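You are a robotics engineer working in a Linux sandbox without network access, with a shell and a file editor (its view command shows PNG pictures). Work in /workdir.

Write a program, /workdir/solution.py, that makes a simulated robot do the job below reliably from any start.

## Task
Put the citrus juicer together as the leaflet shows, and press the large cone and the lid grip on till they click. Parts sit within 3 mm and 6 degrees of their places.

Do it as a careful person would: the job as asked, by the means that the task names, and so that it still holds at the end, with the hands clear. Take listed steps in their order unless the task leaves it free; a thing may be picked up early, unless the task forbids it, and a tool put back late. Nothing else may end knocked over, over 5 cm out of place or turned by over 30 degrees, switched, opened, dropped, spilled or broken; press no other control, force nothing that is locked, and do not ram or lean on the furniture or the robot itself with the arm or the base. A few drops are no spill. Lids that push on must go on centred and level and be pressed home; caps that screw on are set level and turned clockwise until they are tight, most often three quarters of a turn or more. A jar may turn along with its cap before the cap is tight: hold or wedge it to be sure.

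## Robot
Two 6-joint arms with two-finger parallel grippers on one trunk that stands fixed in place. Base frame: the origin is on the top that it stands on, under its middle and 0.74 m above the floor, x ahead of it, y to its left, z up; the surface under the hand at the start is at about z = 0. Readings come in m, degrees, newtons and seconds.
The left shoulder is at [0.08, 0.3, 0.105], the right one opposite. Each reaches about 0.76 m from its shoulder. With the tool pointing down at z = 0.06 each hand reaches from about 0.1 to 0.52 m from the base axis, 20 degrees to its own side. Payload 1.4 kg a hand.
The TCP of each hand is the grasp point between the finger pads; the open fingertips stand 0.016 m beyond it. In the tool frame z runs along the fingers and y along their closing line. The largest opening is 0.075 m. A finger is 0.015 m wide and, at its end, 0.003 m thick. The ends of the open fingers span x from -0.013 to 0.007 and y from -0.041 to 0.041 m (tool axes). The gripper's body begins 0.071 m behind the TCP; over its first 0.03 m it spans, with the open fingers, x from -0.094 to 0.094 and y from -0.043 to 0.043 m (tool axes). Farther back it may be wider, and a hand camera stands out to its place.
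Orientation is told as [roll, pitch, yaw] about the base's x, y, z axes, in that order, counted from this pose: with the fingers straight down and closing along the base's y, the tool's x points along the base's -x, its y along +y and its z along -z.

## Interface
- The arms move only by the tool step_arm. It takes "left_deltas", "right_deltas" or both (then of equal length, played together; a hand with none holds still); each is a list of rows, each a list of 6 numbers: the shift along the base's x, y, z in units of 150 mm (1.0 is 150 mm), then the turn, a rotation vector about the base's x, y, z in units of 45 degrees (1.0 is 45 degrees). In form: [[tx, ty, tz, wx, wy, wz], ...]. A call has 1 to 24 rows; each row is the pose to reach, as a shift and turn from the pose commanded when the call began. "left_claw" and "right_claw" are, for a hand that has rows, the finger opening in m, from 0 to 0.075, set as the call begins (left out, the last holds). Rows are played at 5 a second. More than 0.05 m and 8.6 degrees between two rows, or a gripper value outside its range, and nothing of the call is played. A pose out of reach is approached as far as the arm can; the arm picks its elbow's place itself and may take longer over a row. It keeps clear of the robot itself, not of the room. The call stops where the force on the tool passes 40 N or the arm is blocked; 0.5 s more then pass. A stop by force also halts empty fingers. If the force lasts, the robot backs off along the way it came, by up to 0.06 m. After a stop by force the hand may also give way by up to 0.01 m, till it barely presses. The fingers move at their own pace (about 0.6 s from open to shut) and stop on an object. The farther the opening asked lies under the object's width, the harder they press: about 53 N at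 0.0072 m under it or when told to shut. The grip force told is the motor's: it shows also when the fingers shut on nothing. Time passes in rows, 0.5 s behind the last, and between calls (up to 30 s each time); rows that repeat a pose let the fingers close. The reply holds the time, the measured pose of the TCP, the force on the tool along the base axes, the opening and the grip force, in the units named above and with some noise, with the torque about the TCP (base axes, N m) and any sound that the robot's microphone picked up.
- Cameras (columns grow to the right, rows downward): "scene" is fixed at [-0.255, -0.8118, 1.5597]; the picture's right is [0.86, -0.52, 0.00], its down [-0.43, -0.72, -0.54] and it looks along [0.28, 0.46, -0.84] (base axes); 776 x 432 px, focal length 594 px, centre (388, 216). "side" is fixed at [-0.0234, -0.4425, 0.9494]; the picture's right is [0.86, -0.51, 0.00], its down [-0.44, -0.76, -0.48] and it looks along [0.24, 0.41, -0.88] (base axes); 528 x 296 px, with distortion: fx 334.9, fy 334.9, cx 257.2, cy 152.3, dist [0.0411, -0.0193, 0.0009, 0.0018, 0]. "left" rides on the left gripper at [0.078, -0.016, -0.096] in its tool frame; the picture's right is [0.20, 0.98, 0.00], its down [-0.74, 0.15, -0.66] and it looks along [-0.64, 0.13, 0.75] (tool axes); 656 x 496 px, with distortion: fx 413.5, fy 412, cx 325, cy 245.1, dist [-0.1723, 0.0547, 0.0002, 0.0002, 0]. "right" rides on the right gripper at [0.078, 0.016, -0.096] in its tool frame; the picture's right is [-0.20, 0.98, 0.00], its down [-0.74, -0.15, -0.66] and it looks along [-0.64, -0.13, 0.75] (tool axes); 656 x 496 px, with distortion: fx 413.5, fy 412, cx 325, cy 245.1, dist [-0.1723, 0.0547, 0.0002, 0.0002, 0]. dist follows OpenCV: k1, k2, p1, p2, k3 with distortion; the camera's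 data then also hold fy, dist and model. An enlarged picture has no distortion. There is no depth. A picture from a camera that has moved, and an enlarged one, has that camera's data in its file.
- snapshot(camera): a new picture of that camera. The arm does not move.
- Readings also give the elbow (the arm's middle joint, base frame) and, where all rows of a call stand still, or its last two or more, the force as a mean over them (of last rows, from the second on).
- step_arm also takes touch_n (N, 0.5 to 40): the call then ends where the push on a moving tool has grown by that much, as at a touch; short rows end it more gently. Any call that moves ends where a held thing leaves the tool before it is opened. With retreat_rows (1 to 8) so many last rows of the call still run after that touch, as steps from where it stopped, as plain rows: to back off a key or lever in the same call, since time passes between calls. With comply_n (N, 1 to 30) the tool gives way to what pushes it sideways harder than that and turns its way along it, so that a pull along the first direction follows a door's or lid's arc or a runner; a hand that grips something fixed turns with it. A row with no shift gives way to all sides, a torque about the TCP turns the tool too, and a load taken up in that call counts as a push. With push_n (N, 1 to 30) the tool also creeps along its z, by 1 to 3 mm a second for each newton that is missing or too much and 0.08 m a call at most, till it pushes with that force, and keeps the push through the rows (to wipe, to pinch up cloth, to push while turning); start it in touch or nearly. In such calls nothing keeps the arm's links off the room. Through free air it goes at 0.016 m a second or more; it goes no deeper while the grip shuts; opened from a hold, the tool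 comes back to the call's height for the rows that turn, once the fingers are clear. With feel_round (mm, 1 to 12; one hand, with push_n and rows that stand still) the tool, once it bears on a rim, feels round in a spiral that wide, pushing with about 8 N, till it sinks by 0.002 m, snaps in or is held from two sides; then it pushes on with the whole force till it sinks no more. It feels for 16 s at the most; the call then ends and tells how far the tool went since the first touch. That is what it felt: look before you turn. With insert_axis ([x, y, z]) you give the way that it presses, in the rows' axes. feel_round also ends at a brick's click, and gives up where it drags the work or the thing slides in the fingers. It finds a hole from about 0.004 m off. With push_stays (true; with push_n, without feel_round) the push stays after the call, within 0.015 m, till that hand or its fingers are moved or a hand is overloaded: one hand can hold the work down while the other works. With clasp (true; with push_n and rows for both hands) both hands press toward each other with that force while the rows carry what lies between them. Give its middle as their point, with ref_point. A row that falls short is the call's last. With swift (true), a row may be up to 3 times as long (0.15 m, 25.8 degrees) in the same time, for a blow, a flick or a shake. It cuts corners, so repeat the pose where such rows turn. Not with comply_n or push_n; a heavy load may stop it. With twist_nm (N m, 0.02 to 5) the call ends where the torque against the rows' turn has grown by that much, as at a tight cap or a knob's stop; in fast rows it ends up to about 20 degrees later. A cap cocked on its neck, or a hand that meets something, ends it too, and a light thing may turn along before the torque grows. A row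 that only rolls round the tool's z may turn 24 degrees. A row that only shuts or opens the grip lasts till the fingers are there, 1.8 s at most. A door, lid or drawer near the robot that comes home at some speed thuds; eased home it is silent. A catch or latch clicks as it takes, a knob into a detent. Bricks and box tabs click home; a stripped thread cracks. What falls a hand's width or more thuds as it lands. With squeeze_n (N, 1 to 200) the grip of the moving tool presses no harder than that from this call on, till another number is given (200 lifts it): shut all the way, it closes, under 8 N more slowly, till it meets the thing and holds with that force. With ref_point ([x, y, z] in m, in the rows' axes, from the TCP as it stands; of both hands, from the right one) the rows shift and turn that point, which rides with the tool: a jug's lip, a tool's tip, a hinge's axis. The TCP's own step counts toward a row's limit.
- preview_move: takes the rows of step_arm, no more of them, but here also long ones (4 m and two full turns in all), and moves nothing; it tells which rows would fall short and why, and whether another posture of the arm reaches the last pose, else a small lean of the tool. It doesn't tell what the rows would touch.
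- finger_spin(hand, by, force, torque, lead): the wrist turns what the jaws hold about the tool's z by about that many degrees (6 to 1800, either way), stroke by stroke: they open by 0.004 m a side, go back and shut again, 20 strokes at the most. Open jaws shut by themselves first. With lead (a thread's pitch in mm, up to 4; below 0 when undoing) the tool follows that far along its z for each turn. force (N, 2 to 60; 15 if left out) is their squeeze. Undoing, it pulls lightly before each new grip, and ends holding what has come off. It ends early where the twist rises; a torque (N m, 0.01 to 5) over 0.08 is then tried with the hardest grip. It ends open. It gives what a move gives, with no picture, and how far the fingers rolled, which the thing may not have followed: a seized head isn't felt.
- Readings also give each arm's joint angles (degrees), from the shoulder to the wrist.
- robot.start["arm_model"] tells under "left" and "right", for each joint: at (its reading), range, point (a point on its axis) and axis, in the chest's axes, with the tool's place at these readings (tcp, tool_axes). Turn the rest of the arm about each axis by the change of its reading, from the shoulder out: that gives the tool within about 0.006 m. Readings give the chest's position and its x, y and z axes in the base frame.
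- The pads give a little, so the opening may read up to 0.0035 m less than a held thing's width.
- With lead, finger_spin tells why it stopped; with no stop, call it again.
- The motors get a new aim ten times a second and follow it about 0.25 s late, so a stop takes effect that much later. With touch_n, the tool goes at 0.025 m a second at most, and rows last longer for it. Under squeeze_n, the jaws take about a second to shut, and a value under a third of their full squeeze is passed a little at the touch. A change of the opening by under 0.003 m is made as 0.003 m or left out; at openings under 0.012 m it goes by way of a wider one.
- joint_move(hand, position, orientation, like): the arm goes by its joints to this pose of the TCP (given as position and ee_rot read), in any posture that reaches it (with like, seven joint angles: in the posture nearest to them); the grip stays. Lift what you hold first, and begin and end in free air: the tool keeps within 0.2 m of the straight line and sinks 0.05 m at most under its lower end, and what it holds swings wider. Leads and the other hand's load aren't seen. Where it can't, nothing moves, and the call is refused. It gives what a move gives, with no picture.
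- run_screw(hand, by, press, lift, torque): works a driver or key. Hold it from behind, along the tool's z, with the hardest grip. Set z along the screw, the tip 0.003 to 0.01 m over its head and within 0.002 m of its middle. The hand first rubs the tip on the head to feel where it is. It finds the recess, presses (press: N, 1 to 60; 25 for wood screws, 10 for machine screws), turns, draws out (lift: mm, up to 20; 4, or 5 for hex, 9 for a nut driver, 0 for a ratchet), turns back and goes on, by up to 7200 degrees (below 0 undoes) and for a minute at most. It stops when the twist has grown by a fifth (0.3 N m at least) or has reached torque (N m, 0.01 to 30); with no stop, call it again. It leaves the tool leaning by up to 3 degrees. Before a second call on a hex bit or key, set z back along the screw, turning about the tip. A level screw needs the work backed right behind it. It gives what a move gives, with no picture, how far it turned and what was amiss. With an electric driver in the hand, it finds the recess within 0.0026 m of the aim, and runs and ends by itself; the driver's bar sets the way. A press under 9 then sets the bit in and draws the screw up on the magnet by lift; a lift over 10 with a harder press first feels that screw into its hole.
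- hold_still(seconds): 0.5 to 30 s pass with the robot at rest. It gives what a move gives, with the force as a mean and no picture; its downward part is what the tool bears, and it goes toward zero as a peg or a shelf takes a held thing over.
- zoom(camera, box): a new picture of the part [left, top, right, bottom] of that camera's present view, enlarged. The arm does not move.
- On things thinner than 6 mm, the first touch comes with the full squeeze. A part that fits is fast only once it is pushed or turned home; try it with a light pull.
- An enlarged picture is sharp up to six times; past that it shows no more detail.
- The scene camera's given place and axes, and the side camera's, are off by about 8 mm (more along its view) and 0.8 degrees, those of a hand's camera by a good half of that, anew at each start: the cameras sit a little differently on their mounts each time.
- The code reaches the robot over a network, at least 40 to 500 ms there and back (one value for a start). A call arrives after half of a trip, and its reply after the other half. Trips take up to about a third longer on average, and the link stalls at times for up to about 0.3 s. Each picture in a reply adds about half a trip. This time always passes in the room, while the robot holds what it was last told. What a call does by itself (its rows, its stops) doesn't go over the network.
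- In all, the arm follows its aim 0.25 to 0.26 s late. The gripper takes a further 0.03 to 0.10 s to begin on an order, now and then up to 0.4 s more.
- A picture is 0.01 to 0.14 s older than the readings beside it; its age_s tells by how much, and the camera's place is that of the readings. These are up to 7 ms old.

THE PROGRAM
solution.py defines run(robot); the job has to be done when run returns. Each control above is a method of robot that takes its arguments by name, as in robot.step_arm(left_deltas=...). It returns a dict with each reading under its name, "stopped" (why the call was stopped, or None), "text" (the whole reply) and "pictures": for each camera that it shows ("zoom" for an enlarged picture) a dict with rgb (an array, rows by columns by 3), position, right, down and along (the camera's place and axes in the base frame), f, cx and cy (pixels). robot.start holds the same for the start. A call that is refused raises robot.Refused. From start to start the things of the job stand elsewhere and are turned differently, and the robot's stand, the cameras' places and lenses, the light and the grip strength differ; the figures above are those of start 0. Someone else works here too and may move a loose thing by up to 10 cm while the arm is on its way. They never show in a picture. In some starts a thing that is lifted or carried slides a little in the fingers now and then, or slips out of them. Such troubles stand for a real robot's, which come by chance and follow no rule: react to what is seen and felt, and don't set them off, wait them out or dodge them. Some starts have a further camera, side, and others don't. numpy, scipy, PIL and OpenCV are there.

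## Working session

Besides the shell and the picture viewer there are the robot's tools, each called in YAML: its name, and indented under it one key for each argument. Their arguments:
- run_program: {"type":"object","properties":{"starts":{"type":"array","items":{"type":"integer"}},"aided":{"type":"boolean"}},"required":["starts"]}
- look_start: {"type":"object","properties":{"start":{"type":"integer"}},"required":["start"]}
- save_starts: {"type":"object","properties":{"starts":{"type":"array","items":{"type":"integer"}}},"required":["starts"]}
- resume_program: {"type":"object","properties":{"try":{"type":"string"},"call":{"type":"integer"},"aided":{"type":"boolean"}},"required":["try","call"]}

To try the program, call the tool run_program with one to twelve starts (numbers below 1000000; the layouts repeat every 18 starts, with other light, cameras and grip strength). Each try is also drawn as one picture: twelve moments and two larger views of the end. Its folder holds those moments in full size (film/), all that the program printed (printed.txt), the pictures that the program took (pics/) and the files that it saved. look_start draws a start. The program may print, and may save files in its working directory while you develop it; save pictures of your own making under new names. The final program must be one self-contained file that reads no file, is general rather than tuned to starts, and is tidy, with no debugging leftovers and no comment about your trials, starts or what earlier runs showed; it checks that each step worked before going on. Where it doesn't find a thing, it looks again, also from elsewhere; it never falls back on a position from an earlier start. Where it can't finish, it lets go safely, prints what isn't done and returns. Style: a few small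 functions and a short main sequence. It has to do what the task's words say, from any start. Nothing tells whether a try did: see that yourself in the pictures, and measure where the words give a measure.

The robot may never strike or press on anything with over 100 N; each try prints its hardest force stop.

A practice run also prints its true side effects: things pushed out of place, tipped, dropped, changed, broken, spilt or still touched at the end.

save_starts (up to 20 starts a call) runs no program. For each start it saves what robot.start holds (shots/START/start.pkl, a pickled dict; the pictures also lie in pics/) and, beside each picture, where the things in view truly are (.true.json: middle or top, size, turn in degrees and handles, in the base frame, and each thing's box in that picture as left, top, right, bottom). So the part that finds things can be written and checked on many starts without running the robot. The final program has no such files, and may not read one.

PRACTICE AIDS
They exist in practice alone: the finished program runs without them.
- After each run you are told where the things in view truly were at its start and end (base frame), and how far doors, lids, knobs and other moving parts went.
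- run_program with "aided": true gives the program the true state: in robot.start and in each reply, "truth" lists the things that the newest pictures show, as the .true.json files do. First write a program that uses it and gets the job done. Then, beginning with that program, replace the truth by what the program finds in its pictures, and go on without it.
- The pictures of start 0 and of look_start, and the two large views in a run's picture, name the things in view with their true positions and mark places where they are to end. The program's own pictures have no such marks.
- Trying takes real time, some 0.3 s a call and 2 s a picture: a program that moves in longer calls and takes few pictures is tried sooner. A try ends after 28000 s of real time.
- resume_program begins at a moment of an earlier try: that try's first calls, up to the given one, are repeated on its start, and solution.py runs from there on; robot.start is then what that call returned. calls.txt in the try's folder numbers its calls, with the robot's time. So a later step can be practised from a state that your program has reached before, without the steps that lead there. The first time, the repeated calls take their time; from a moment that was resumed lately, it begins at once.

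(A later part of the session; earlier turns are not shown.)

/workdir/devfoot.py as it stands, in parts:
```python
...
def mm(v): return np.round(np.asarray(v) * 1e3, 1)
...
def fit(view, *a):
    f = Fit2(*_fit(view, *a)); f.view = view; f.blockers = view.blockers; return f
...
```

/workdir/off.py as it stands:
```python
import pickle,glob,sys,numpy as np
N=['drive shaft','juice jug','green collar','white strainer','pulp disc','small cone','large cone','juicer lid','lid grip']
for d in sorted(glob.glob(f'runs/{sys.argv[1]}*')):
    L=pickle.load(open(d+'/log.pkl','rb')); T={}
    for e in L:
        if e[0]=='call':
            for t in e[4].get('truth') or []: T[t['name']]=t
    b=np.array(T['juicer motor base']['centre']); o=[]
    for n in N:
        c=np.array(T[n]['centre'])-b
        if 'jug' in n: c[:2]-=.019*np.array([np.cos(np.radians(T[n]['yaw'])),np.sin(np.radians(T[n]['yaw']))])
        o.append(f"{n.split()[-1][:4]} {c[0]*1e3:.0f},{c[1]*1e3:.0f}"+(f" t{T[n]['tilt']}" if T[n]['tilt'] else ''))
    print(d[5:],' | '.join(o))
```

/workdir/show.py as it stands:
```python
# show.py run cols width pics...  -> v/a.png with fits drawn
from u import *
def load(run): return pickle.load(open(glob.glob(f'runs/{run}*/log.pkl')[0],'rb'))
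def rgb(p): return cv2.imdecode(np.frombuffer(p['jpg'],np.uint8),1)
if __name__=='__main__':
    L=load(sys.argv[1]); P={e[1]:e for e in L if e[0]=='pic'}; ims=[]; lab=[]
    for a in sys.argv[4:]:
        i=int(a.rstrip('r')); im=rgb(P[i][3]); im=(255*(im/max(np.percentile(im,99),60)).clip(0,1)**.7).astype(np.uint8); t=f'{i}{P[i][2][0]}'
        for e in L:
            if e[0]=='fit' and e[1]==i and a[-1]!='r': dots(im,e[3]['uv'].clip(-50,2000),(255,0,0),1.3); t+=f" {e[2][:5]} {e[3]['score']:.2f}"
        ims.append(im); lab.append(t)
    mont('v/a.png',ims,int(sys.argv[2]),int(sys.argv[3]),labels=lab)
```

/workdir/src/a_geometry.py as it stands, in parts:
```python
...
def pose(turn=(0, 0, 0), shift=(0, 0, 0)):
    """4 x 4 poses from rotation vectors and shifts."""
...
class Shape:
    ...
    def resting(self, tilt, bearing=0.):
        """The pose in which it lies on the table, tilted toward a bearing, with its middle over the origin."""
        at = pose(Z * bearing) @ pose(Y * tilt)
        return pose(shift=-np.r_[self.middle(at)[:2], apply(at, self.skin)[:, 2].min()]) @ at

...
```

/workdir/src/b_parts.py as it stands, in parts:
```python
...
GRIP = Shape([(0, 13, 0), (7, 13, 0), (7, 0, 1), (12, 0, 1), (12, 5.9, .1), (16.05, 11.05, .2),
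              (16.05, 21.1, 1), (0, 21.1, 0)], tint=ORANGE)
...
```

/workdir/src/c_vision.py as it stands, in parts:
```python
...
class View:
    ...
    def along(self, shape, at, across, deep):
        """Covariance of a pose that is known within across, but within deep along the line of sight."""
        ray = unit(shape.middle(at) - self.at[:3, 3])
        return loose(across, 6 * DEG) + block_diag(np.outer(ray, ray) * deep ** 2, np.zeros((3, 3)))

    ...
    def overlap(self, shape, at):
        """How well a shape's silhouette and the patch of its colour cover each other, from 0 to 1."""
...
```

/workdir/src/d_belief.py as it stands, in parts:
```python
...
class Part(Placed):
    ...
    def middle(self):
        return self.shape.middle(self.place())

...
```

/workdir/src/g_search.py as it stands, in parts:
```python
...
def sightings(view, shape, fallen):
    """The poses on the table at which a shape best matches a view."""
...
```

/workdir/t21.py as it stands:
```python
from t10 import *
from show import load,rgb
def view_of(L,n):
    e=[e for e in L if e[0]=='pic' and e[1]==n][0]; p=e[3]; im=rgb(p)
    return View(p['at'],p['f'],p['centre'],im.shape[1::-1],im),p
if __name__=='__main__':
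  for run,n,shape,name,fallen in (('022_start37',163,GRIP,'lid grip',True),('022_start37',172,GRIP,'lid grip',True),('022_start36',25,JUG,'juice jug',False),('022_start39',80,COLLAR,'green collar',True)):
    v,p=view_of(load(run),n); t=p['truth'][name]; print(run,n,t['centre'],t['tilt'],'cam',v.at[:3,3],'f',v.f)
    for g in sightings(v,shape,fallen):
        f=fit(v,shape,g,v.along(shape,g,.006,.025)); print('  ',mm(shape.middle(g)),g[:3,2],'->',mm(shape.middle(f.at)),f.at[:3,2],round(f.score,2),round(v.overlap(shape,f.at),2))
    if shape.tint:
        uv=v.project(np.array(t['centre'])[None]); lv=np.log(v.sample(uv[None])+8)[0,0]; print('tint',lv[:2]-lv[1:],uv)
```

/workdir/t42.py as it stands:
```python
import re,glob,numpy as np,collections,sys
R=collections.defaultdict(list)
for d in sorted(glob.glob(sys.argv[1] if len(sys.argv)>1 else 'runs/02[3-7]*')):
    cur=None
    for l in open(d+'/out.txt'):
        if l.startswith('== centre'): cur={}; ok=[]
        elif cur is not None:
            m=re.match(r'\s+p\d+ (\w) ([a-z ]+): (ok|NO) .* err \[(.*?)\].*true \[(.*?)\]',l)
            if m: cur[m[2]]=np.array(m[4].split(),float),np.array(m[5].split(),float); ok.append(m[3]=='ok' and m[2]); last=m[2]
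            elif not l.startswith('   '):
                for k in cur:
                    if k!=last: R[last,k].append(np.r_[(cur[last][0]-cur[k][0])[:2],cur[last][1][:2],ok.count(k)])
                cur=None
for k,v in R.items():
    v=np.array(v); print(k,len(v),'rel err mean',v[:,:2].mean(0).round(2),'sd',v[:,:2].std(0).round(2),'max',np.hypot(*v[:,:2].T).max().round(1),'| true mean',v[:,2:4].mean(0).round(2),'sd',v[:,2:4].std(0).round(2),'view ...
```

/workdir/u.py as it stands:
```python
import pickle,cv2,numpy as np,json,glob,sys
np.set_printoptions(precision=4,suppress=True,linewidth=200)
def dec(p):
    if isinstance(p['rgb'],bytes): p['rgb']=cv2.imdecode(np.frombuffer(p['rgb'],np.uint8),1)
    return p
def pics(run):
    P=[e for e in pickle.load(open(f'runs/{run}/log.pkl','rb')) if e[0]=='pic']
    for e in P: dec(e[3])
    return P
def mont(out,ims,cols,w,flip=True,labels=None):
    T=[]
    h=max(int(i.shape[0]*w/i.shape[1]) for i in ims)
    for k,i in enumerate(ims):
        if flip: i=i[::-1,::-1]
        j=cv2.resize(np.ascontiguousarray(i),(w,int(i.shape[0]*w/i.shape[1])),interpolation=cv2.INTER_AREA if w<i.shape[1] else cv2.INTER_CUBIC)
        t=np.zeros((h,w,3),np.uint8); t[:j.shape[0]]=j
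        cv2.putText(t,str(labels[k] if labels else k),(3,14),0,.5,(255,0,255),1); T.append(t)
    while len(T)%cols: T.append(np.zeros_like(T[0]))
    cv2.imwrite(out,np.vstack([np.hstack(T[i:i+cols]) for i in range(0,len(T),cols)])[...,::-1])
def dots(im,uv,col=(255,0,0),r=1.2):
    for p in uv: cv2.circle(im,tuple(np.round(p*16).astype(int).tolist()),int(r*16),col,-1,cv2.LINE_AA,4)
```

run_program:
  starts: [162,163,164,165,166,167,168,169,170,171,172,173]
  aided: true

```text
start 162: the program ran to its end; ended at 1307 s after 565 calls; force stops 0; side effects: none; picture: runs/029_start162/film.png
truly, at the start (base frame, m): juicer motor base middle [0.399, -0.002, 0.038], turned -80.0 degrees; drive shaft middle [0.255, 0.159, 0.062], turned -85.0 degrees; juice jug middle [0.249, 0.348, 0.051], turned -111.0 degrees; green collar middle [0.325, 0.186, 0.015], turned 65.0 degrees; white strainer middle [0.297, -0.355, 0.028], turned -90.0 degrees; pulp disc middle [0.468, 0.221, 0.017], turned 10.0 degrees; small cone middle [0.202, -0.181, 0.03], turned 148.0 degrees; juicer lid middle [0.445, -0.21, 0.045], turned -90.0 degrees; large cone middle [0.418, 0.401, 0.037], turned -66.0 degrees; lid grip middle [0.445, -0.342, 0.019], turned -15.0 degrees; blue drying board middle [0.365, 0.288, 0.017], turned -85.0 degrees; blue drying board middle [0.375, -0.28, 0.004], turned -90.0 degrees; red napkin middle [0.308, -0.572, 0.021], its own corners [[0.313, -0.552, 0.001], [0.404, -0.596, 0.002], [0.371, -0.49, 0.001], [0.207, -0.534, 0.001]], 33% lying open; juicer leaflet middle [0.669, -0.011, 0.133], turned -90.0 degrees
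truly, at the end (base frame, m): juicer motor base middle [0.399, -0.002, 0.038], turned -80.0 degrees; drive shaft middle [0.399, -0.001, 0.109], turned -81.0 degrees; juice jug middle [0.381, 0.005, 0.098], turned 159.0 degrees; white strainer middle [0.399, -0.002, 0.14], turned -33.0 degrees; pulp disc middle [0.398, -0.001, 0.132], turned -22.0 degrees; small cone middle [0.398, -0.001, 0.163], turned -143.0 degrees; juicer lid middle [0.399, -0.002, 0.19], turned -45.0 degrees; large cone middle [0.398, -0.001, 0.172], turned -124.0 degrees; lid grip middle [0.399, -0.002, 0.225], turned 42.0 degrees; blue drying board middle [0.375, -0.28, 0.004], turned -90.0 degrees; blue drying board middle [0.365, 0.288, 0.017], turned -85.0 degrees; red napkin middle [0.308, -0.572, 0.021], its own corners [[0.313, -0.552, 0.001], [0.404, -0.596, 0.002], [0.371, -0.49, 0.001], [0.207, -0.534, 0.001]], 33% lying open
the lid slipped out; trying again
calls 565 t 1307.3 cpu 222

start 163: the program ran to its end; ended at 1243 s after 579 calls; force stops 0; side effects: none; picture: runs/029_start163/film.png
truly, at the start (base frame, m): juicer motor base middle [0.395, 0.005, 0.038], turned -96.0 degrees; drive shaft middle [0.254, 0.17, 0.062], turned -89.0 degrees; juice jug middle [0.247, 0.408, 0.051], turned -62.0 degrees; green collar middle [0.336, 0.231, 0.015], turned 12.0 degrees; white strainer middle [0.293, -0.342, 0.028], turned -90.0 degrees; pulp disc middle [0.439, 0.161, 0.017], turned 177.0 degrees; small cone middle [0.216, -0.173, 0.031], turned -147.0 degrees; juicer lid middle [0.44, -0.196, 0.045], turned -90.0 degrees; large cone middle [0.415, 0.349, 0.037], turned -130.0 degrees; lid grip middle [0.528, -0.453, 0.016], turned 1.0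 degrees; blue drying board middle [0.372, 0.292, 0.017], turned -89.0 degrees; blue drying board middle [0.371, -0.266, 0.004], turned -90.0 degrees; red napkin middle [0.308, -0.572, 0.021], its own corners [[0.313, -0.552, 0.001], [0.404, -0.596, 0.002], [0.371, -0.49, 0.001], [0.207, -0.534, 0.001]], 33% lying open; juicer leaflet middle [0.665, -0.033, 0.133], turned -93.0 degrees
truly, at the end (base frame, m): juicer motor base middle [0.395, 0.005, 0.038], turned -96.0 degrees; drive shaft middle [0.394, 0.005, 0.109], turned -97.0 degrees; juice jug middle [0.376, 0.002, 0.098], turned -169.0 degrees; green collar middle [0.394, 0.006, 0.109], turned -18.0 degrees; white strainer middle [0.394, 0.006, 0.14], turned -33.0 degrees; pulp disc middle [0.393, 0.006, 0.132], turned 145.0 degrees; small cone middle [0.394, 0.005, 0.163], turned -97.0 degrees; juicer lid middle [0.393, 0.005, 0.19], turned -63.0 degrees; large cone middle [0.394, 0.005, 0.172], turned -176.0 degrees; lid grip middle [0.393, 0.005, 0.225], turned 75.0 degrees; blue drying board middle [0.372, 0.292, 0.017], turned -89.0 degrees; blue drying board middle [0.371, -0.266, 0.004], turned -90.0 degrees; red napkin middle [0.308, -0.572, 0.021], its own corners [[0.313, -0.552, 0.001], [0.404, -0.596, 0.002], [0.371, -0.49, 0.001], [0.207, -0.534, 0.001]], 33% lying open
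calls 579 t 1243.3 cpu 273

start 164: the program ran to its end; ended at 1285 s after 545 calls; force stops 0; side effects: none; picture: runs/029_start164/film.png
truly, at the start (base frame, m): juicer motor base middle [0.341, 0.015, 0.038], turned -10.0 degrees; drive shaft middle [0.247, 0.176, 0.062], turned -91.0 degrees; juice jug middle [0.239, 0.431, 0.051], turned -145.0 degrees; green collar middle [0.331, 0.25, 0.015], turned -131.0 degrees; white strainer middle [0.297, -0.355, 0.028], turned -90.0 degrees; pulp disc middle [0.462, 0.183, 0.017], turned 7.0 degrees; small cone middle [0.101, -0.123, 0.023], turned 151.0 degrees; juicer lid middle [0.445, -0.21, 0.045], turned -90.0 degrees; large cone middle [0.434, 0.392, 0.037], turned 112.0 degrees; lid grip middle [0.486, -0.334, 0.019], turned -73.0 degrees; blue drying board middle [0.369, 0.294, 0.017], turned -91.0 degrees; blue drying board middle [0.375, -0.28, 0.004], turned -90.0 degrees; red napkin middle [0.308, -0.572, 0.021], its own corners [[0.313, -0.552, 0.001], [0.404, -0.596, 0.002], [0.371, -0.49, 0.001], [0.207, -0.534, 0.001]], 33% lying open; juicer leaflet middle [0.672, 0.073, 0.133], turned -91.0 degrees
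truly, at the end (base frame, m): juicer motor base middle [0.341, 0.015, 0.038], turned -10.0 degrees; drive shaft middle [0.341, 0.014, 0.109], turned -130.0 degrees; juice jug middle [0.328, 0.028, 0.098], turned 135.0 degrees; green collar middle [0.342, 0.015, 0.109], turned -177.0 degrees; white strainer middle [0.341, 0.014, 0.14], turned -35.0 degrees; pulp disc middle [0.34, 0.014, 0.132], turned -17.0 degrees; small cone middle [0.34, 0.015, 0.163], turned -130.0 degrees; juicer lid middle [0.34, 0.014, 0.19], turned -50.0 degrees; large cone middle [0.34, 0.015, 0.172], turned 54.0 degrees; lid grip middle [0.34, 0.014, 0.225], turned -19.0 degrees; blue drying board middle [0.375, -0.28, 0.004], turned -90.0 degrees; blue drying board middle [0.369, 0.294, 0.017], turned -91.0 degrees; red napkin middle [0.308, -0.572, 0.021], its own corners [[0.313, -0.552, 0.001], [0.404, -0.596, 0.002], [0.371, -0.49, 0.001], [0.207, -0.534, 0.001]], 33% lying open
calls 545 t 1285.1 cpu 202

start 165: the program ran to its end; ended at 1260 s after 580 calls; force stops 0; side effects: none; picture: runs/029_start165/film.png
truly, at the start (base frame, m): juicer motor base middle [0.332, -0.038, 0.038], turned -100.0 degrees; drive shaft middle [0.18, 0.141, 0.062], turned -94.0 degrees; juice jug middle [0.24, 0.361, 0.051], turned -16.0 degrees; green collar middle [0.275, 0.19, 0.015], turned -138.0 degrees; white strainer middle [0.228, -0.41, 0.028], turned -91.0 degrees; pulp disc middle [0.384, 0.167, 0.017], turned 83.0 degrees; small cone middle [0.15, -0.197, 0.031], turned -19.0 degrees; juicer lid middle [0.379, -0.268, 0.045], turned -91.0 degrees; large cone middle [0.495, 0.325, 0.034], turned 78.0 degrees; lid grip middle [0.437, -0.414, 0.019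], turned 98.0 degrees; blue drying board middle [0.308, 0.252, 0.017], turned -94.0 degrees; blue drying board middle [0.307, -0.336, 0.004], turned -91.0 degrees; juicer leaflet middle [0.612, -0.014, 0.133], turned -89.0 degrees; red napkin middle [0.258, -0.622, 0.021], its own corners [[0.263, -0.602, 0.001], [0.354, -0.646, 0.002], [0.321, -0.54, 0.001], [0.157, -0.584, 0.001]], 33% lying open
truly, at the end (base frame, m): juicer motor base middle [0.332, -0.038, 0.038], turned -100.0 degrees; drive shaft middle [0.332, -0.037, 0.109], turned -100.0 degrees; juice jug middle [0.327, -0.057, 0.098], turned -105.0 degrees; green collar middle [0.332, -0.038, 0.109], turned -166.0 degrees; white strainer middle [0.332, -0.037, 0.14], turned -30.0 degrees; pulp disc middle [0.332, -0.036, 0.132], turned 45.0 degrees; small cone middle [0.333, -0.037, 0.163], turned 22.0 degrees; juicer lid middle [0.331, -0.037, 0.19], turned -58.0 degrees; large cone middle [0.333, -0.037, 0.172], turned 18.0 degrees; lid grip middle [0.331, -0.037, 0.225], turned 164.0 degrees; blue drying board middle [0.307, -0.336, 0.004], turned -91.0 degrees; blue drying board middle [0.308, 0.252, 0.017], turned -94.0 degrees; red napkin middle [0.258, -0.622, 0.021], its own corners [[0.263, -0.602, 0.001], [0.354, -0.646, 0.002], [0.321, -0.54, 0.001], [0.157, -0.584, 0.001]], 33% lying open
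the pulp disc is not where it was; trying again
calls 580 t 1259.8 cpu 220

start 166: the program ran to its end; ended at 1175 s after 536 calls; force stops 0; side effects: none; picture: runs/029_start166/film.png
truly, at the start (base frame, m): juicer motor base middle [0.364, -0.011, 0.038], turned -85.0 degrees; drive shaft middle [0.233, 0.163, 0.062], turned -93.0 degrees; juice jug middle [0.269, 0.397, 0.051], turned -24.0 degrees; green collar middle [0.316, 0.2, 0.015], turned 11.0 degrees; white strainer middle [0.297, -0.355, 0.028], turned -90.0 degrees; pulp disc middle [0.445, 0.182, 0.017], turned -93.0 degrees; small cone middle [0.192, -0.147, 0.028], turned -143.0 degrees; juicer lid middle [0.445, -0.21, 0.045], turned -90.0 degrees; large cone middle [0.504, 0.304, 0.037], turned 8.0 degrees; lid grip middle [0.554, -0.381, 0.015], turned 113.0 degrees; blue drying board middle [0.36, 0.277, 0.017], turned -93.0 degrees; blue drying board middle [0.375, -0.28, 0.004], turned -90.0 degrees; red napkin middle [0.308, -0.572, 0.021], its own corners [[0.313, -0.552, 0.001], [0.404, -0.596, 0.002], [0.371, -0.49, 0.001], [0.207, -0.534, 0.001]], 33% lying open; juicer leaflet middle [0.653, -0.013, 0.133], turned -90.0 degrees
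truly, at the end (base frame, m): juicer motor base middle [0.364, -0.011, 0.038], turned -85.0 degrees; drive shaft middle [0.363, -0.011, 0.109], turned -144.0 degrees; juice jug middle [0.358, -0.029, 0.098], turned -107.0 degrees; green collar middle [0.363, -0.011, 0.109], turned -19.0 degrees; white strainer middle [0.363, -0.011, 0.14], turned -52.0 degrees; pulp disc middle [0.362, -0.011, 0.132], turned -129.0 degrees; small cone middle [0.361, -0.011, 0.163], turned 157.0 degrees; juicer lid middle [0.362, -0.011, 0.19], turned -50.0 degrees; large cone middle [0.361, -0.011, 0.172], turned -34.0 degrees; lid grip middle [0.362, -0.011, 0.225], turned 158.0 degrees; blue drying board middle [0.36, 0.277, 0.017], turned -93.0 degrees; blue drying board middle [0.375, -0.28, 0.004], turned -90.0 degrees; red napkin middle [0.308, -0.572, 0.021], its own corners [[0.313, -0.552, 0.001], [0.404, -0.596, 0.002], [0.371, -0.49, 0.001], [0.207, -0.534, 0.001]], 33% lying open
calls 536 t 1174.4 cpu 193

start 167: the program ran to its end; ended at 1078 s after 530 calls; force stops 0; side effects: none; picture: runs/029_start167/film.png
truly, at the start (base frame, m): juicer motor base middle [0.409, 0.009, 0.038], turned 179.0 degrees; drive shaft middle [0.255, 0.16, 0.062], turned -90.0 degrees; juice jug middle [0.249, 0.368, 0.051], turned 121.0 degrees; green collar middle [0.345, 0.137, 0.015], turned 111.0 degrees; white strainer middle [0.287, -0.338, 0.028], turned -89.0 degrees; pulp disc middle [0.465, 0.19, 0.017], turned -90.0 degrees; small cone middle [0.148, -0.134, 0.023], turned 88.0 degrees; juicer lid middle [0.432, -0.19, 0.045], turned -89.0 degrees; large cone middle [0.558, 0.294, 0.034], turned 105.0 degrees; lid grip middle [0.448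, -0.466, 0.011], turned 165.0 degrees; blue drying board middle [0.375, 0.28, 0.017], turned -90.0 degrees; blue drying board middle [0.364, -0.261, 0.004], turned -89.0 degrees; red napkin middle [0.308, -0.572, 0.021], its own corners [[0.313, -0.552, 0.001], [0.404, -0.596, 0.002], [0.371, -0.49, 0.001], [0.207, -0.534, 0.001]], 33% lying open; juicer leaflet middle [0.669, 0.004, 0.133], turned -88.0 degrees
truly, at the end (base frame, m): juicer motor base middle [0.409, 0.009, 0.038], turned 179.0 degrees; drive shaft middle [0.407, 0.008, 0.109], turned -123.0 degrees; juice jug middle [0.42, 0.023, 0.098], turned 50.0 degrees; green collar middle [0.408, 0.008, 0.109], turned 131.0 degrees; white strainer middle [0.407, 0.009, 0.14], turned -25.0 degrees; pulp disc middle [0.406, 0.009, 0.132], turned -112.0 degrees; small cone middle [0.406, 0.008, 0.163], turned 177.0 degrees; juicer lid middle [0.407, 0.009, 0.19], turned -56.0 degrees; large cone middle [0.406, 0.008, 0.172], turned 75.0 degrees; lid grip middle [0.448, -0.466, 0.011], turned 165.0 degrees; blue drying board middle [0.364, -0.261, 0.004], turned -89.0 degrees; blue drying board middle [0.375, 0.28, 0.017], turned -90.0 degrees; red napkin middle [0.308, -0.572, 0.021], its own corners [[0.313, -0.552, 0.001], [0.404, -0.596, 0.002], [0.371, -0.49, 0.001], [0.207, -0.534, 0.001]], 33% lying open
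the small cone is not where it was; trying again
the lid grip is not where it was; trying again
the lid grip is not where it was; trying again
the lid grip is not where it was; trying again
the lid grip is not where it was; trying again
the lid grip is not where it was; trying again
the lid grip is not where it was; trying again
the lid grip is not where it was; trying again
giving up. Not in place: lid grip
calls 530 t 1077.7 cpu 272

start 168: the program ran to its end; ended at 1370 s after 556 calls; force stops 0; side effects: none; picture: runs/029_start168/film.png
truly, at the start (base frame, m): juicer motor base middle [0.411, 0.145, 0.038], turned -90.0 degrees; drive shaft middle [0.245, 0.286, 0.062], turned -91.0 degrees; juice jug middle [0.222, 0.498, 0.051], turned 36.0 degrees; green collar middle [0.315, 0.337, 0.015], turned -104.0 degrees; white strainer middle [0.282, -0.211, 0.028], turned -89.0 degrees; pulp disc middle [0.456, 0.313, 0.017], turned -91.0 degrees; small cone middle [0.209, -0.035, 0.031], turned -146.0 degrees; juicer lid middle [0.428, -0.064, 0.045], turned -89.0 degrees; large cone middle [0.507, 0.451, 0.037], turned 133.0 degrees; lid grip middle [0.412, -0.213, 0.019], turned 48.0 degrees; blue drying board middle [0.367, 0.404, 0.017], turned -91.0 degrees; blue drying board middle [0.359, -0.135, 0.004], turned -89.0 degrees; red napkin middle [0.308, -0.472, 0.021], its own corners [[0.313, -0.452, 0.001], [0.404, -0.496, 0.002], [0.371, -0.39, 0.001], [0.207, -0.434, 0.001]], 33% lying open; juicer leaflet middle [0.655, 0.132, 0.133], turned -92.0 degrees
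truly, at the end (base frame, m): juicer motor base middle [0.411, 0.145, 0.038], turned -90.0 degrees; drive shaft middle [0.41, 0.144, 0.109], turned -88.0 degrees; juice jug middle [0.423, 0.13, 0.098], turned -47.0 degrees; green collar middle [0.41, 0.144, 0.109], turned -133.0 degrees; white strainer middle [0.41, 0.144, 0.14], turned -51.0 degrees; pulp disc middle [0.409, 0.144, 0.132], turned -116.0 degrees; small cone middle [0.409, 0.144, 0.163], turned -88.0 degrees; juicer lid middle [0.409, 0.143, 0.19], turned -66.0 degrees; large cone middle [0.409, 0.144, 0.172], turned 93.0 degrees; lid grip middle [0.409, 0.143, 0.225], turned 72.0 degrees; red napkin middle [0.308, -0.472, 0.021], its own corners [[0.313, -0.452, 0.001], [0.404, -0.496, 0.002], [0.371, -0.39, 0.001], [0.207, -0.434, 0.001]], 33% lying open; blue drying board middle [0.367, 0.404, 0.017], turned -91.0 degrees; blue drying board middle [0.359, -0.135, 0.004], turned -89.0 degrees
something keeps the fingers from the lid grip; trying again
calls 556 t 1370.0 cpu 222

start 169: the program ran to its end; ended at 1092 s after 538 calls; force stops 0; side effects: none; picture: runs/029_start169/film.png
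truly, at the start (base frame, m): juicer motor base middle [0.372, 0.056, 0.038], turned -86.0 degrees; drive shaft middle [0.255, 0.21, 0.062], turned -90.0 degrees; juice jug middle [0.273, 0.431, 0.051], turned -133.0 degrees; green collar middle [0.343, 0.225, 0.015], turned 83.0 degrees; white strainer middle [0.264, -0.276, 0.028], turned 176.0 degrees; pulp disc middle [0.465, 0.24, 0.017], turned -90.0 degrees; small cone middle [0.226, -0.075, 0.031], turned -170.0 degrees; juicer lid middle [0.445, -0.16, 0.045], turned -90.0 degrees; large cone middle [0.515, 0.375, 0.037], turned -94.0 degrees; lid grip middle [0.511, -0.392, 0.019], turned 169.0 degrees; blue drying board middle [0.375, 0.33, 0.017], turned -90.0 degrees; blue drying board middle [0.375, -0.23, 0.004], turned -90.0 degrees; red napkin middle [0.308, -0.522, 0.021], its own corners [[0.313, -0.502, 0.001], [0.404, -0.546, 0.002], [0.371, -0.44, 0.001], [0.207, -0.484, 0.001]], 33% lying open; juicer leaflet middle [0.658, 0.053, 0.133], turned -92.0 degrees
truly, at the end (base frame, m): juicer motor base middle [0.372, 0.056, 0.038], turned -86.0 degrees; drive shaft middle [0.371, 0.057, 0.109], turned -143.0 degrees; juice jug middle [0.354, 0.062, 0.098], turned 163.0 degrees; green collar middle [0.372, 0.057, 0.109], turned 67.0 degrees; white strainer middle [0.371, 0.057, 0.14], turned -145.0 degrees; pulp disc middle [0.371, 0.057, 0.132], turned -115.0 degrees; small cone middle [0.37, 0.057, 0.163], turned -144.0 degrees; juicer lid middle [0.371, 0.057, 0.19], turned -63.0 degrees; large cone middle [0.37, 0.057, 0.172], turned -148.0 degrees; lid grip middle [0.371, 0.057, 0.225], turned -125.0 degrees; blue drying board middle [0.375, 0.33, 0.017], turned -90.0 degrees; red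 napkin middle [0.308, -0.522, 0.021], its own corners [[0.313, -0.502, 0.001], [0.404, -0.546, 0.002], [0.371, -0.44, 0.001], [0.207, -0.484, 0.001]], 33% lying open; blue drying board middle [0.375, -0.23, 0.004], turned -90.0 degrees
the collar is not where it was; trying again
calls 538 t 1091.8 cpu 225

start 170: the program ran to its end; ended at 1029 s after 541 calls; force stops 0; side effects: none; picture: runs/029_start170/film.png
truly, at the start (base frame, m): juicer motor base middle [0.36, -0.098, 0.038], turned -89.0 degrees; drive shaft middle [0.255, 0.06, 0.062], turned -90.0 degrees; juice jug middle [0.245, 0.301, 0.051], turned 146.0 degrees; green collar middle [0.348, 0.135, 0.015], turned 131.0 degrees; white strainer middle [0.265, -0.452, 0.028], turned -95.0 degrees; pulp disc middle [0.465, 0.09, 0.017], turned -90.0 degrees; small cone middle [0.139, 0.02, 0.023], turned -163.0 degrees; juicer lid middle [0.425, -0.32, 0.045], turned -95.0 degrees; large cone middle [0.532, 0.273, 0.037], turned 41.0 degrees; lid grip middle [0.387, -0.508, 0.019], turned -62.0 degrees; blue drying board middle [0.375, 0.18, 0.017], turned -90.0 degrees; blue drying board middle [0.349, -0.384, 0.004], turned -95.0 degrees; juicer leaflet middle [0.663, -0.079, 0.133], turned -90.0 degrees; red napkin middle [0.308, -0.672, 0.021], its own corners [[0.313, -0.652, 0.001], [0.404, -0.696, 0.002], [0.371, -0.59, 0.001], [0.207, -0.634, 0.001]], 33% lying open
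truly, at the end (base frame, m): juicer motor base middle [0.36, -0.098, 0.038], turned -89.0 degrees; drive shaft middle [0.36, -0.098, 0.109], turned -87.0 degrees; juice jug middle [0.368, -0.08, 0.098], turned 69.0 degrees; green collar middle [0.36, -0.098, 0.109], turned 110.0 degrees; white strainer middle [0.36, -0.098, 0.14], turned -20.0 degrees; pulp disc middle [0.36, -0.099, 0.132], turned -120.0 degrees; small cone middle [0.36, -0.099, 0.163], turned 154.0 degrees; juicer lid middle [0.36, -0.098, 0.19], turned -68.0 degrees; large cone middle [0.36, -0.099, 0.172], turned -15.0 degrees; lid grip middle [0.36, -0.098, 0.225], turned -2.0 degrees; blue drying board middle [0.349, -0.384, 0.004], turned -95.0 degrees; blue drying board middle [0.375, 0.18, 0.017], turned -90.0 degrees; red napkin middle [0.308, -0.672, 0.021], its own corners [[0.313, -0.652, 0.001], [0.404, -0.696, 0.002], [0.371, -0.59, 0.001], [0.207, -0.634, 0.001]], 33% lying open
calls 541 t 1029.0 cpu 196

start 171: the program ran to its end; ended at 1261 s after 583 calls; force stops 0; side effects: none; picture: runs/029_start171/film.png
truly, at the start (base frame, m): juicer motor base middle [0.444, 0.066, 0.038], turned -84.0 degrees; drive shaft middle [0.24, 0.216, 0.062], turned -86.0 degrees; juice jug middle [0.286, 0.427, 0.051], turned -6.0 degrees; green collar middle [0.344, 0.215, 0.015], turned 68.0 degrees; white strainer middle [0.297, -0.305, 0.028], turned -90.0 degrees; pulp disc middle [0.447, 0.259, 0.017], turned -86.0 degrees; small cone middle [0.126, -0.093, 0.023], turned -147.0 degrees; juicer lid middle [0.445, -0.16, 0.045], turned -90.0 degrees; large cone middle [0.473, 0.377, 0.037], turned 81.0 degrees; lid grip middle [0.562, -0.282, 0.015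], turned -105.0 degrees; blue drying board middle [0.352, 0.343, 0.017], turned -86.0 degrees; blue drying board middle [0.375, -0.23, 0.004], turned -90.0 degrees; red napkin middle [0.308, -0.522, 0.021], its own corners [[0.313, -0.502, 0.001], [0.404, -0.546, 0.002], [0.371, -0.44, 0.001], [0.207, -0.484, 0.001]], 33% lying open; juicer leaflet middle [0.676, 0.092, 0.133], turned -91.0 degrees
truly, at the end (base frame, m): juicer motor base middle [0.444, 0.066, 0.038], turned -84.0 degrees; drive shaft middle [0.444, 0.067, 0.109], turned -142.0 degrees; juice jug middle [0.453, 0.049, 0.098], turned -65.0 degrees; green collar middle [0.445, 0.067, 0.109], turned 52.0 degrees; white strainer middle [0.445, 0.067, 0.14], turned -58.0 degrees; pulp disc middle [0.445, 0.067, 0.132], turned -115.0 degrees; small cone middle [0.444, 0.067, 0.163], turned -143.0 degrees; juicer lid middle [0.446, 0.066, 0.19], turned -75.0 degrees; large cone middle [0.444, 0.067, 0.172], turned 30.0 degrees; lid grip middle [0.446, 0.066, 0.225], turned 166.0 degrees; blue drying board middle [0.352, 0.343, 0.017], turned -86.0 degrees; red napkin middle [0.308, -0.522, 0.021], its own corners [[0.313, -0.502, 0.001], [0.404, -0.546, 0.002], [0.371, -0.44, 0.001], [0.207, -0.484, 0.001]], 33% lying open; blue drying board middle [0.375, -0.23, 0.004], turned -90.0 degrees
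the small cone is not where it was; trying again
calls 583 t 1260.5 cpu 288

start 172: the program ran to its end; ended at 1161 s after 583 calls; force stops 0; side effects: none; picture: runs/029_start172/film.png
truly, at the start (base frame, m): juicer motor base middle [0.459, 0.004, 0.038], turned 93.0 degrees; drive shaft middle [0.235, 0.182, 0.062], turned -92.0 degrees; juice jug middle [0.288, 0.339, 0.051], turned 88.0 degrees; green collar middle [0.336, 0.18, 0.015], turned -47.0 degrees; white strainer middle [0.297, -0.355, 0.028], turned -90.0 degrees; pulp disc middle [0.446, 0.205, 0.017], turned -92.0 degrees; small cone middle [0.141, -0.184, 0.023], turned 90.0 degrees; juicer lid middle [0.445, -0.21, 0.045], turned -90.0 degrees; large cone middle [0.473, 0.4, 0.037], turned 65.0 degrees; lid grip middle [0.49, -0.384, 0.019], turned -66.0 degrees; blue drying board middle [0.359, 0.298, 0.017], turned -92.0 degrees; blue drying board middle [0.375, -0.28, 0.004], turned -90.0 degrees; red napkin middle [0.308, -0.572, 0.021], its own corners [[0.313, -0.552, 0.001], [0.404, -0.596, 0.002], [0.371, -0.49, 0.001], [0.207, -0.534, 0.001]], 33% lying open; juicer leaflet middle [0.66, 0.022, 0.133], turned -92.0 degrees
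truly, at the end (base frame, m): juicer motor base middle [0.459, 0.004, 0.038], turned 93.0 degrees; drive shaft middle [0.458, 0.004, 0.109], turned -148.0 degrees; juice jug middle [0.469, 0.019, 0.098], turned 55.0 degrees; green collar middle [0.458, 0.004, 0.109], turned -60.0 degrees; white strainer middle [0.457, 0.004, 0.14], turned -30.0 degrees; pulp disc middle [0.457, 0.004, 0.132], turned -116.0 degrees; small cone middle [0.457, 0.004, 0.163], turned 152.0 degrees; juicer lid middle [0.456, 0.004, 0.19], turned -61.0 degrees; large cone middle [0.457, 0.004, 0.172], turned 8.0 degrees; lid grip middle [0.456, 0.004, 0.225], turned -7.0 degrees; blue drying board middle [0.375, -0.28, 0.004], turned -90.0 degrees; blue drying board middle [0.359, 0.298, 0.017], turned -92.0 degrees; red napkin middle [0.308, -0.572, 0.021], its own corners [[0.313, -0.552, 0.001], [0.404, -0.596, 0.002], [0.371, -0.49, 0.001], [0.207, -0.534, 0.001]], 33% lying open
calls 583 t 1160.8 cpu 239

start 173: the program ran to its end; ended at 1099 s after 560 calls; force stops 0; side effects: none; picture: runs/029_start173/film.png
truly, at the start (base frame, m): juicer motor base middle [0.392, 0.1, 0.038], turned 179.0 degrees; drive shaft middle [0.223, 0.268, 0.062], turned -96.0 degrees; juice jug middle [0.232, 0.481, 0.051], turned 132.0 degrees; green collar middle [0.288, 0.272, 0.015], turned -17.0 degrees; white strainer middle [0.297, -0.255, 0.028], turned -90.0 degrees; pulp disc middle [0.386, 0.268, 0.017], turned 86.0 degrees; small cone middle [0.115, -0.04, 0.023], turned 86.0 degrees; juicer lid middle [0.445, -0.11, 0.045], turned -90.0 degrees; large cone middle [0.482, 0.432, 0.037], turned -56.0 degrees; lid grip middle [0.489, -0.304, 0.019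], turned 89.0 degrees; blue drying board middle [0.355, 0.375, 0.017], turned -96.0 degrees; blue drying board middle [0.375, -0.18, 0.004], turned -90.0 degrees; red napkin middle [0.308, -0.472, 0.021], its own corners [[0.313, -0.452, 0.001], [0.404, -0.496, 0.002], [0.371, -0.39, 0.001], [0.207, -0.434, 0.001]], 33% lying open; juicer leaflet middle [0.668, 0.095, 0.133], turned -88.0 degrees
truly, at the end (base frame, m): juicer motor base middle [0.392, 0.1, 0.038], turned 179.0 degrees; drive shaft middle [0.392, 0.1, 0.109], turned -122.0 degrees; juice jug middle [0.403, 0.116, 0.098], turned 56.0 degrees; green collar middle [0.392, 0.1, 0.109], turned -36.0 degrees; white strainer middle [0.392, 0.1, 0.14], turned -27.0 degrees; pulp disc middle [0.392, 0.1, 0.132], turned 64.0 degrees; small cone middle [0.392, 0.1, 0.163], turned 179.0 degrees; juicer lid middle [0.393, 0.1, 0.19], turned -70.0 degrees; large cone middle [0.392, 0.1, 0.172], turned -104.0 degrees; lid grip middle [0.393, 0.1, 0.225], turned 134.0 degrees; red napkin middle [0.308, -0.472, 0.021], its own corners [[0.313, -0.452, 0.001], [0.404, -0.496, 0.002], [0.371, -0.39, 0.001], [0.207, -0.434, 0.001]], 33% lying open; blue drying board middle [0.355, 0.375, 0.017], turned -96.0 degrees; blue drying board middle [0.375, -0.18, 0.004], turned -90.0 degrees
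calls 560 t 1099.3 cpu 204
```

```bash
cd /workdir; cp -r src src_old8; python off.py 029 | cut -c1-200; python t42.py 'runs/029*'; grep -n "== seek\|== examine\|detect.*grip\|SETBACK\|lid grip:" runs/029_start167/out.txt | tail -70 | cut -c1-170
```

```text
029_start162 shaf 0,1 t1 | jug -0,0 | coll 0,0 | stra 0,0 | disc -1,1 | cone -1,1 | cone -1,1 | lid 0,0 | grip 0,0
029_start163 shaf -1,0 t1 | jug -0,1 | coll -1,1 | stra -1,1 | disc -2,1 | cone -1,0 | cone -1,0 | lid -2,0 | grip -2,0
029_start164 shaf 0,-1 t1 | jug 0,-0 | coll 1,0 | stra 0,-1 | disc -1,-1 | cone -1,0 | cone -1,0 | lid -1,-1 | grip -1,-1
029_start165 shaf 0,1 t1 | jug -0,-1 | coll 0,0 | stra 0,1 | disc 0,2 | cone 1,1 | cone 1,1 | lid -1,1 | grip -1,1
029_start166 shaf -1,0 t2 | jug -0,0 | coll -1,0 | stra -1,0 | disc -2,0 | cone -3,0 | cone -3,0 | lid -2,0 | grip -2,0
029_start167 shaf -2,-1 t2 | jug -1,-1 | coll -1,-1 | stra -2,0 | disc -3,0 | cone -3,-1 | cone -3,-1 | lid -2,0 | grip 39,-475 t180
029_start168 shaf -1,-1 t1 | jug -1,-1 | coll -1,-1 | stra -1,-1 | disc -2,-1 | cone -2,-1 | cone -2,-1 | lid -2,-2 | grip -2,-2
029_start169 shaf -1,1 t1 | jug 0,0 | coll 0,1 | stra -1,1 | disc -1,1 | cone -2,1 | cone -2,1 | lid -1,1 | grip -1,1
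029_start170 shaf 0,0 | jug 1,0 | coll 0,0 | stra 0,0 | disc 0,-1 | cone 0,-1 | cone 0,-1 | lid 0,0 | grip 0,0
029_start171 shaf 0,1 t1 | jug 1,0 | coll 1,1 | stra 1,1 | disc 1,1 | cone 0,1 | cone 0,1 | lid 2,0 | grip 2,0
029_start172 shaf -1,0 t1 | jug -1,-1 | coll -1,0 | stra -2,0 | disc -2,0 | cone -2,0 | cone -2,0 | lid -3,0 | grip -3,0
029_start173 shaf 0,0 | jug 0,0 | coll 0,0 | stra 0,0 | disc 0,0 | cone 0,0 | cone 0,0 | lid 1,0 | grip 1,0
('shaft', 'base') 12 rel err mean [0.2  0.28] sd [0.43 0.52] max 1.3 | true mean [-0.08 -0.08] sd [0.49 0.49] views 2.0
('jug', 'base') 12 rel err mean [0.33 0.58] sd [0.84 0.52] max 2.1 | true mean [-0.05  0.17] sd [0.62 0.69] views 2.0
('collar', 'base') 12 rel err mean [0.69 0.34] sd [0.54 0.47] max 2.0 | true mean [-0.17 -0.08] sd [0.69 0.64] views 2.0
('strainer', 'base') 12 rel err mean [0.74 0.08] sd [0.43 0.62] max 1.9 | true mean [0.33 0.17] sd [0.62 0.55] views 1.4
('pulp disc', 'strainer') 12 rel err mean [ 0.13 -0.  ] sd [0.59 0.41] max 1.0 | true mean [0.08 0.  ] sd [0.95 0.91] views 2.0
('small cone', 'strainer') 12 rel err mean [0.64 0.28] sd [0.79 0.45] max 2.8 | true mean [-0.58 -0.33] sd [0.86 0.85] views 2.0
('large cone', 'strainer') 12 rel err mean [0.23 0.18] sd [0.44 0.35] max 1.2 | true mean [-1.17  0.33] sd [1.21 0.94] views 2.0
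('lid', 'strainer') 12 rel err mean [0.23 0.23] sd [0.42 0.47] max 1.3 | true mean [-0.75 -0.17] sd [1.36 0.9 ] views 1.7
('lid grip', 'strainer') 11 rel err mean [0.45 0.32] sd [0.45 0.47] max 1.7 | true mean [-0.82 -0.09] sd [1.53 0.79] views 1.7
96:== examine  jug
101:== seek  
102:== examine  shaft
183:== seek  
184:== examine  jug
276:== seek  
277:== examine  collar
358:== seek  
359:== examine  strainer
453:== seek  
454:== examine  pulp disc
532:== seek  
533:== examine  small cone
544:!! SETBACK the small cone is not where it was
545:== seek  
547:   p136 r lid grip: ok 0.75 n263 inn [-0.6 -1.   2.2] 0.2 sd 3.0 err [-12.9  -9.    1.2] tilt 179.5/180
551:   p137 l lid grip: ok 0.56 n266 inn [-0.5  1.1  1.3] 0.7 sd 4.7 err [-13.   -9.1   1.2] tilt 179.6/180
554:== examine  small cone
636:== seek  
637:== examine  large cone
728:== seek  
729:== examine  lid
818:== seek  
819:== examine  lid grip
824:   detect right lid grip True False
825:   detect right lid grip False False
826:!! SETBACK the lid grip is not where it was
827:== seek  
828:   detect left lid grip False False
829:   p207 r lid grip: ok 0.78 n259 inn [0. 0. 0.] 0.0 sd 100.1 err [-11.5  -9.4   2.6] tilt 178.0/180
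830:   detect right lid grip False 0.78
831:== examine  lid grip
833:   detect right lid grip True False
834:   detect right lid grip False False
835:!! SETBACK the lid grip is not where it was
836:== seek  
837:   detect left lid grip False False
838:   detect right lid grip False False
840:   detect right lid grip False False
842:   p214 s lid grip: ok 0.83 n265 inn [0. 0. 0.] 0.0 sd 100.1 err [ -4.3  -7.8 -10.3] tilt 178.9/180
843:   detect scene lid grip False 0.83
844:== examine  lid grip
846:   detect right lid grip True False
847:   p218 r lid grip: ok 0.58 n135 inn [0. 0. 0.] 0.0 sd 100.1 err [-11.2 -10.2   4.2] tilt 75.7/180
848:   detect right lid grip False 0.58
849:!! SETBACK the lid grip is not where it was
850:== seek  
851:== examine  lid grip
853:   detect right lid grip True False
854:   p220 r lid grip: ok 0.70 n161 inn [0. 0. 0.] 0.0 sd 100.1 err [-10.  -10.3  -8. ] tilt 5.5/180
855:   detect right lid grip False 0.7
856:!! SETBACK the lid grip is not where it was
857:== seek  
858:== examine  lid grip
860:   detect right lid grip False False
861:   p222 r lid grip: ok 0.65 n162 inn [0. 0. 0.] 0.0 sd 100.1 err [ -9.6 -10.3  -5.6] tilt 4.6/180
862:   detect right lid grip False 0.65
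863:!! SETBACK the lid grip is not where it was
864:== seek  
865:== examine  lid grip
867:   detect right lid grip False False
868:   p224 r lid grip: ok 0.59 n150 inn [0. 0. 0.] 0.0 sd 100.1 err [  0.7 -17.9  -0.3] tilt 81.5/180
869:   detect right lid grip False 0.59
870:!! SETBACK the lid grip is not where it was
871:== seek  
872:== examine  lid grip
874:   detect right lid grip True False
875:   detect right lid grip False False
876:!! SETBACK the lid grip is not where it was
877:!! SETBACK giving up
```

```bash
cd /workdir && sed -n 818,835p runs/029_start167/out.txt | cut -c1-170; python show.py 029_start167 3 600 204 205 207 208 218 220; cat > t47.py <<'E'
from t21 import *
L=load('029_start167')
for n in (204,208,217,219):
    v,p=view_of(L,n); t=p['truth']['lid grip']; print(n,'f',v.f,'cam',v.at[:3,3])
    hint=pose(shift=np.array(t['centre'])+[-.0115,-.0094,-.011+.004])@GRIP.resting(np.pi)
    for g in [hint]+sightings(v,GRIP,True)[:4]:
        f=fit(v,GRIP,g,v.along(GRIP,g,.006,.025)); print('  ',mm(GRIP.middle(g)),g[:3,2].round(2),'->',mm(GRIP.middle(f.at)),f.at[:3,2].round(2),round(f.score,2),round(v.overlap(GRIP,f.at),2))
E
python t47.py
```

```text
== seek  
== examine  lid grip
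#495 t1010 l n23 [281.8 381.3 297.7] F [ 0 -1  1] w 75.0  
#496 t1014 r n15 [ 471.5 -312.1  170.1] F [4 0 2] w 24.5  
#497 t1018 r n14 [ 398.3 -456.1  110.3] F [ 1 -1  0] w 24.5  
#498 t1020 r n6 [ 398.4 -455.9  110.2] F [ 2  0 -1] w 75.0  
   detect right lid grip True False
   detect right lid grip False False
!! SETBACK the lid grip is not where it was
== seek  
   detect left lid grip False False
   p207 r lid grip: ok 0.78 n259 inn [0. 0. 0.] 0.0 sd 100.1 err [-11.5  -9.4   2.6] tilt 178.0/180
   detect right lid grip False 0.78
== examine  lid grip
#503 t1027 r n7 [ 398.6 -456.1  113.8] F [-1  1 -1] w 75.0  
   detect right lid grip True False
   detect right lid grip False False
!! SETBACK the lid grip is not where it was
204 f 1531.1 cam [ 0.3057 -0.3958  0.1744]
   [ 436.5 -475.4   14.6] [ 0.  0. -1.] -> [ 435.7 -475.    14.6] [ 0.01 -0.02 -1.  ] 0.7 0.34
   [ 425.  -469.    17.3] [-0.24  0.09  0.97] -> [ 436.2 -475.1    4.7] [-0.29  0.14  0.95] 0.41 0.37
   [ 425.  -469.    17.3] [-0.2   0.17  0.97] -> [ 435.9 -475.     6.8] [-0.22  0.15  0.96] 0.39 0.35
   [ 425.  -469.    17.3] [-0.26  0.    0.97] -> [ 436.3 -475.1    4.5] [-0.18  0.07  0.98] 0.44 0.36
   [ 425.  -469.    17.3] [-0.13  0.22  0.97] -> [ 433.  -474.2    8. ] [-0.29  0.29  0.91] 0.39 0.36
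208 f 1609.6 cam [ 0.3062 -0.3956  0.1785]
   [ 436.5 -475.4   14.6] [ 0.  0. -1.] -> [ 435.7 -474.9   14.8] [ 0.01 -0.01 -1.  ] 0.7 0.27
   [ 425.  -469.    17.3] [-0.2   0.17  0.97] -> [ 437.5 -476.2    4. ] [-0.25  0.17  0.95] 0.43 0.29
   [ 425.  -469.    17.3] [-0.24  0.09  0.97] -> [ 434.6 -474.3    7. ] [-0.38  0.19  0.9 ] 0.42 0.28
   [ 425.  -469.    17.3] [-0.13  0.22  0.97] -> [ 428.4 -470.6   18.1] [-0.21  0.14  0.97] 0.38 0.26
   [ 425.  -469.    17.3] [-0.26  0.    0.97] -> [ 436.5 -475.2    4.4] [-0.17  0.08  0.98] 0.46 0.3
217 f 1334.8 cam [ 0.2806 -0.3849  0.1485]
   [ 436.5 -475.4   14.6] [ 0.  0. -1.] -> [ 437.  -475.4   15.2] [ 0.01 -0.01 -1.  ] 0.71 0.38
   [ 428.  -469.    18.9] [-0.88  0.32  0.34] -> [ 433.9 -473.1   17.8] [-0.89  0.35  0.29] 0.37 0.35
   [ 428. -469.   20.] [-0.94  0.34  0.  ] -> [ 435.7 -474.8   15.8] [-0.92  0.39 -0.02] 0.38 0.38
   [ 422.  -469.    17.3] [-0.2   0.17  0.97] -> [ 438.6 -476.6    5.4] [-0.25  0.16  0.96] 0.39 0.38
   [ 419.  -466.    17.3] [-0.24  0.09  0.97] -> [ 434.8 -474.5   12.4] [-0.25  0.11  0.96] 0.35 0.33
219 f 1514.3 cam [ 0.3058 -0.3951  0.1828]
   [ 436.5 -475.4   14.6] [ 0.  0. -1.] -> [ 435.9 -475.3   15.3] [ 0.01 -0.02 -1.  ] 0.71 0.23
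   [ 425.  -469.    17.3] [-0.24  0.09  0.97] -> [ 429.8 -471.5   17.5] [-0.28  0.09  0.95] 0.33 0.22
   [ 425.  -469.    17.3] [-0.2   0.17  0.97] -> [ 437.7 -476.6    3.3] [-0.17  0.11  0.98] 0.46 0.26
   [ 425.  -469.    17.3] [-0.26  0.    0.97] -> [ 435.2 -474.7    8.4] [-0.28  0.11  0.95] 0.42 0.25
   [ 425.  -469.    17.3] [-0.13  0.22  0.97] -> [ 438.  -476.8    3.7] [-0.23  0.16  0.96] 0.44 0.26
```

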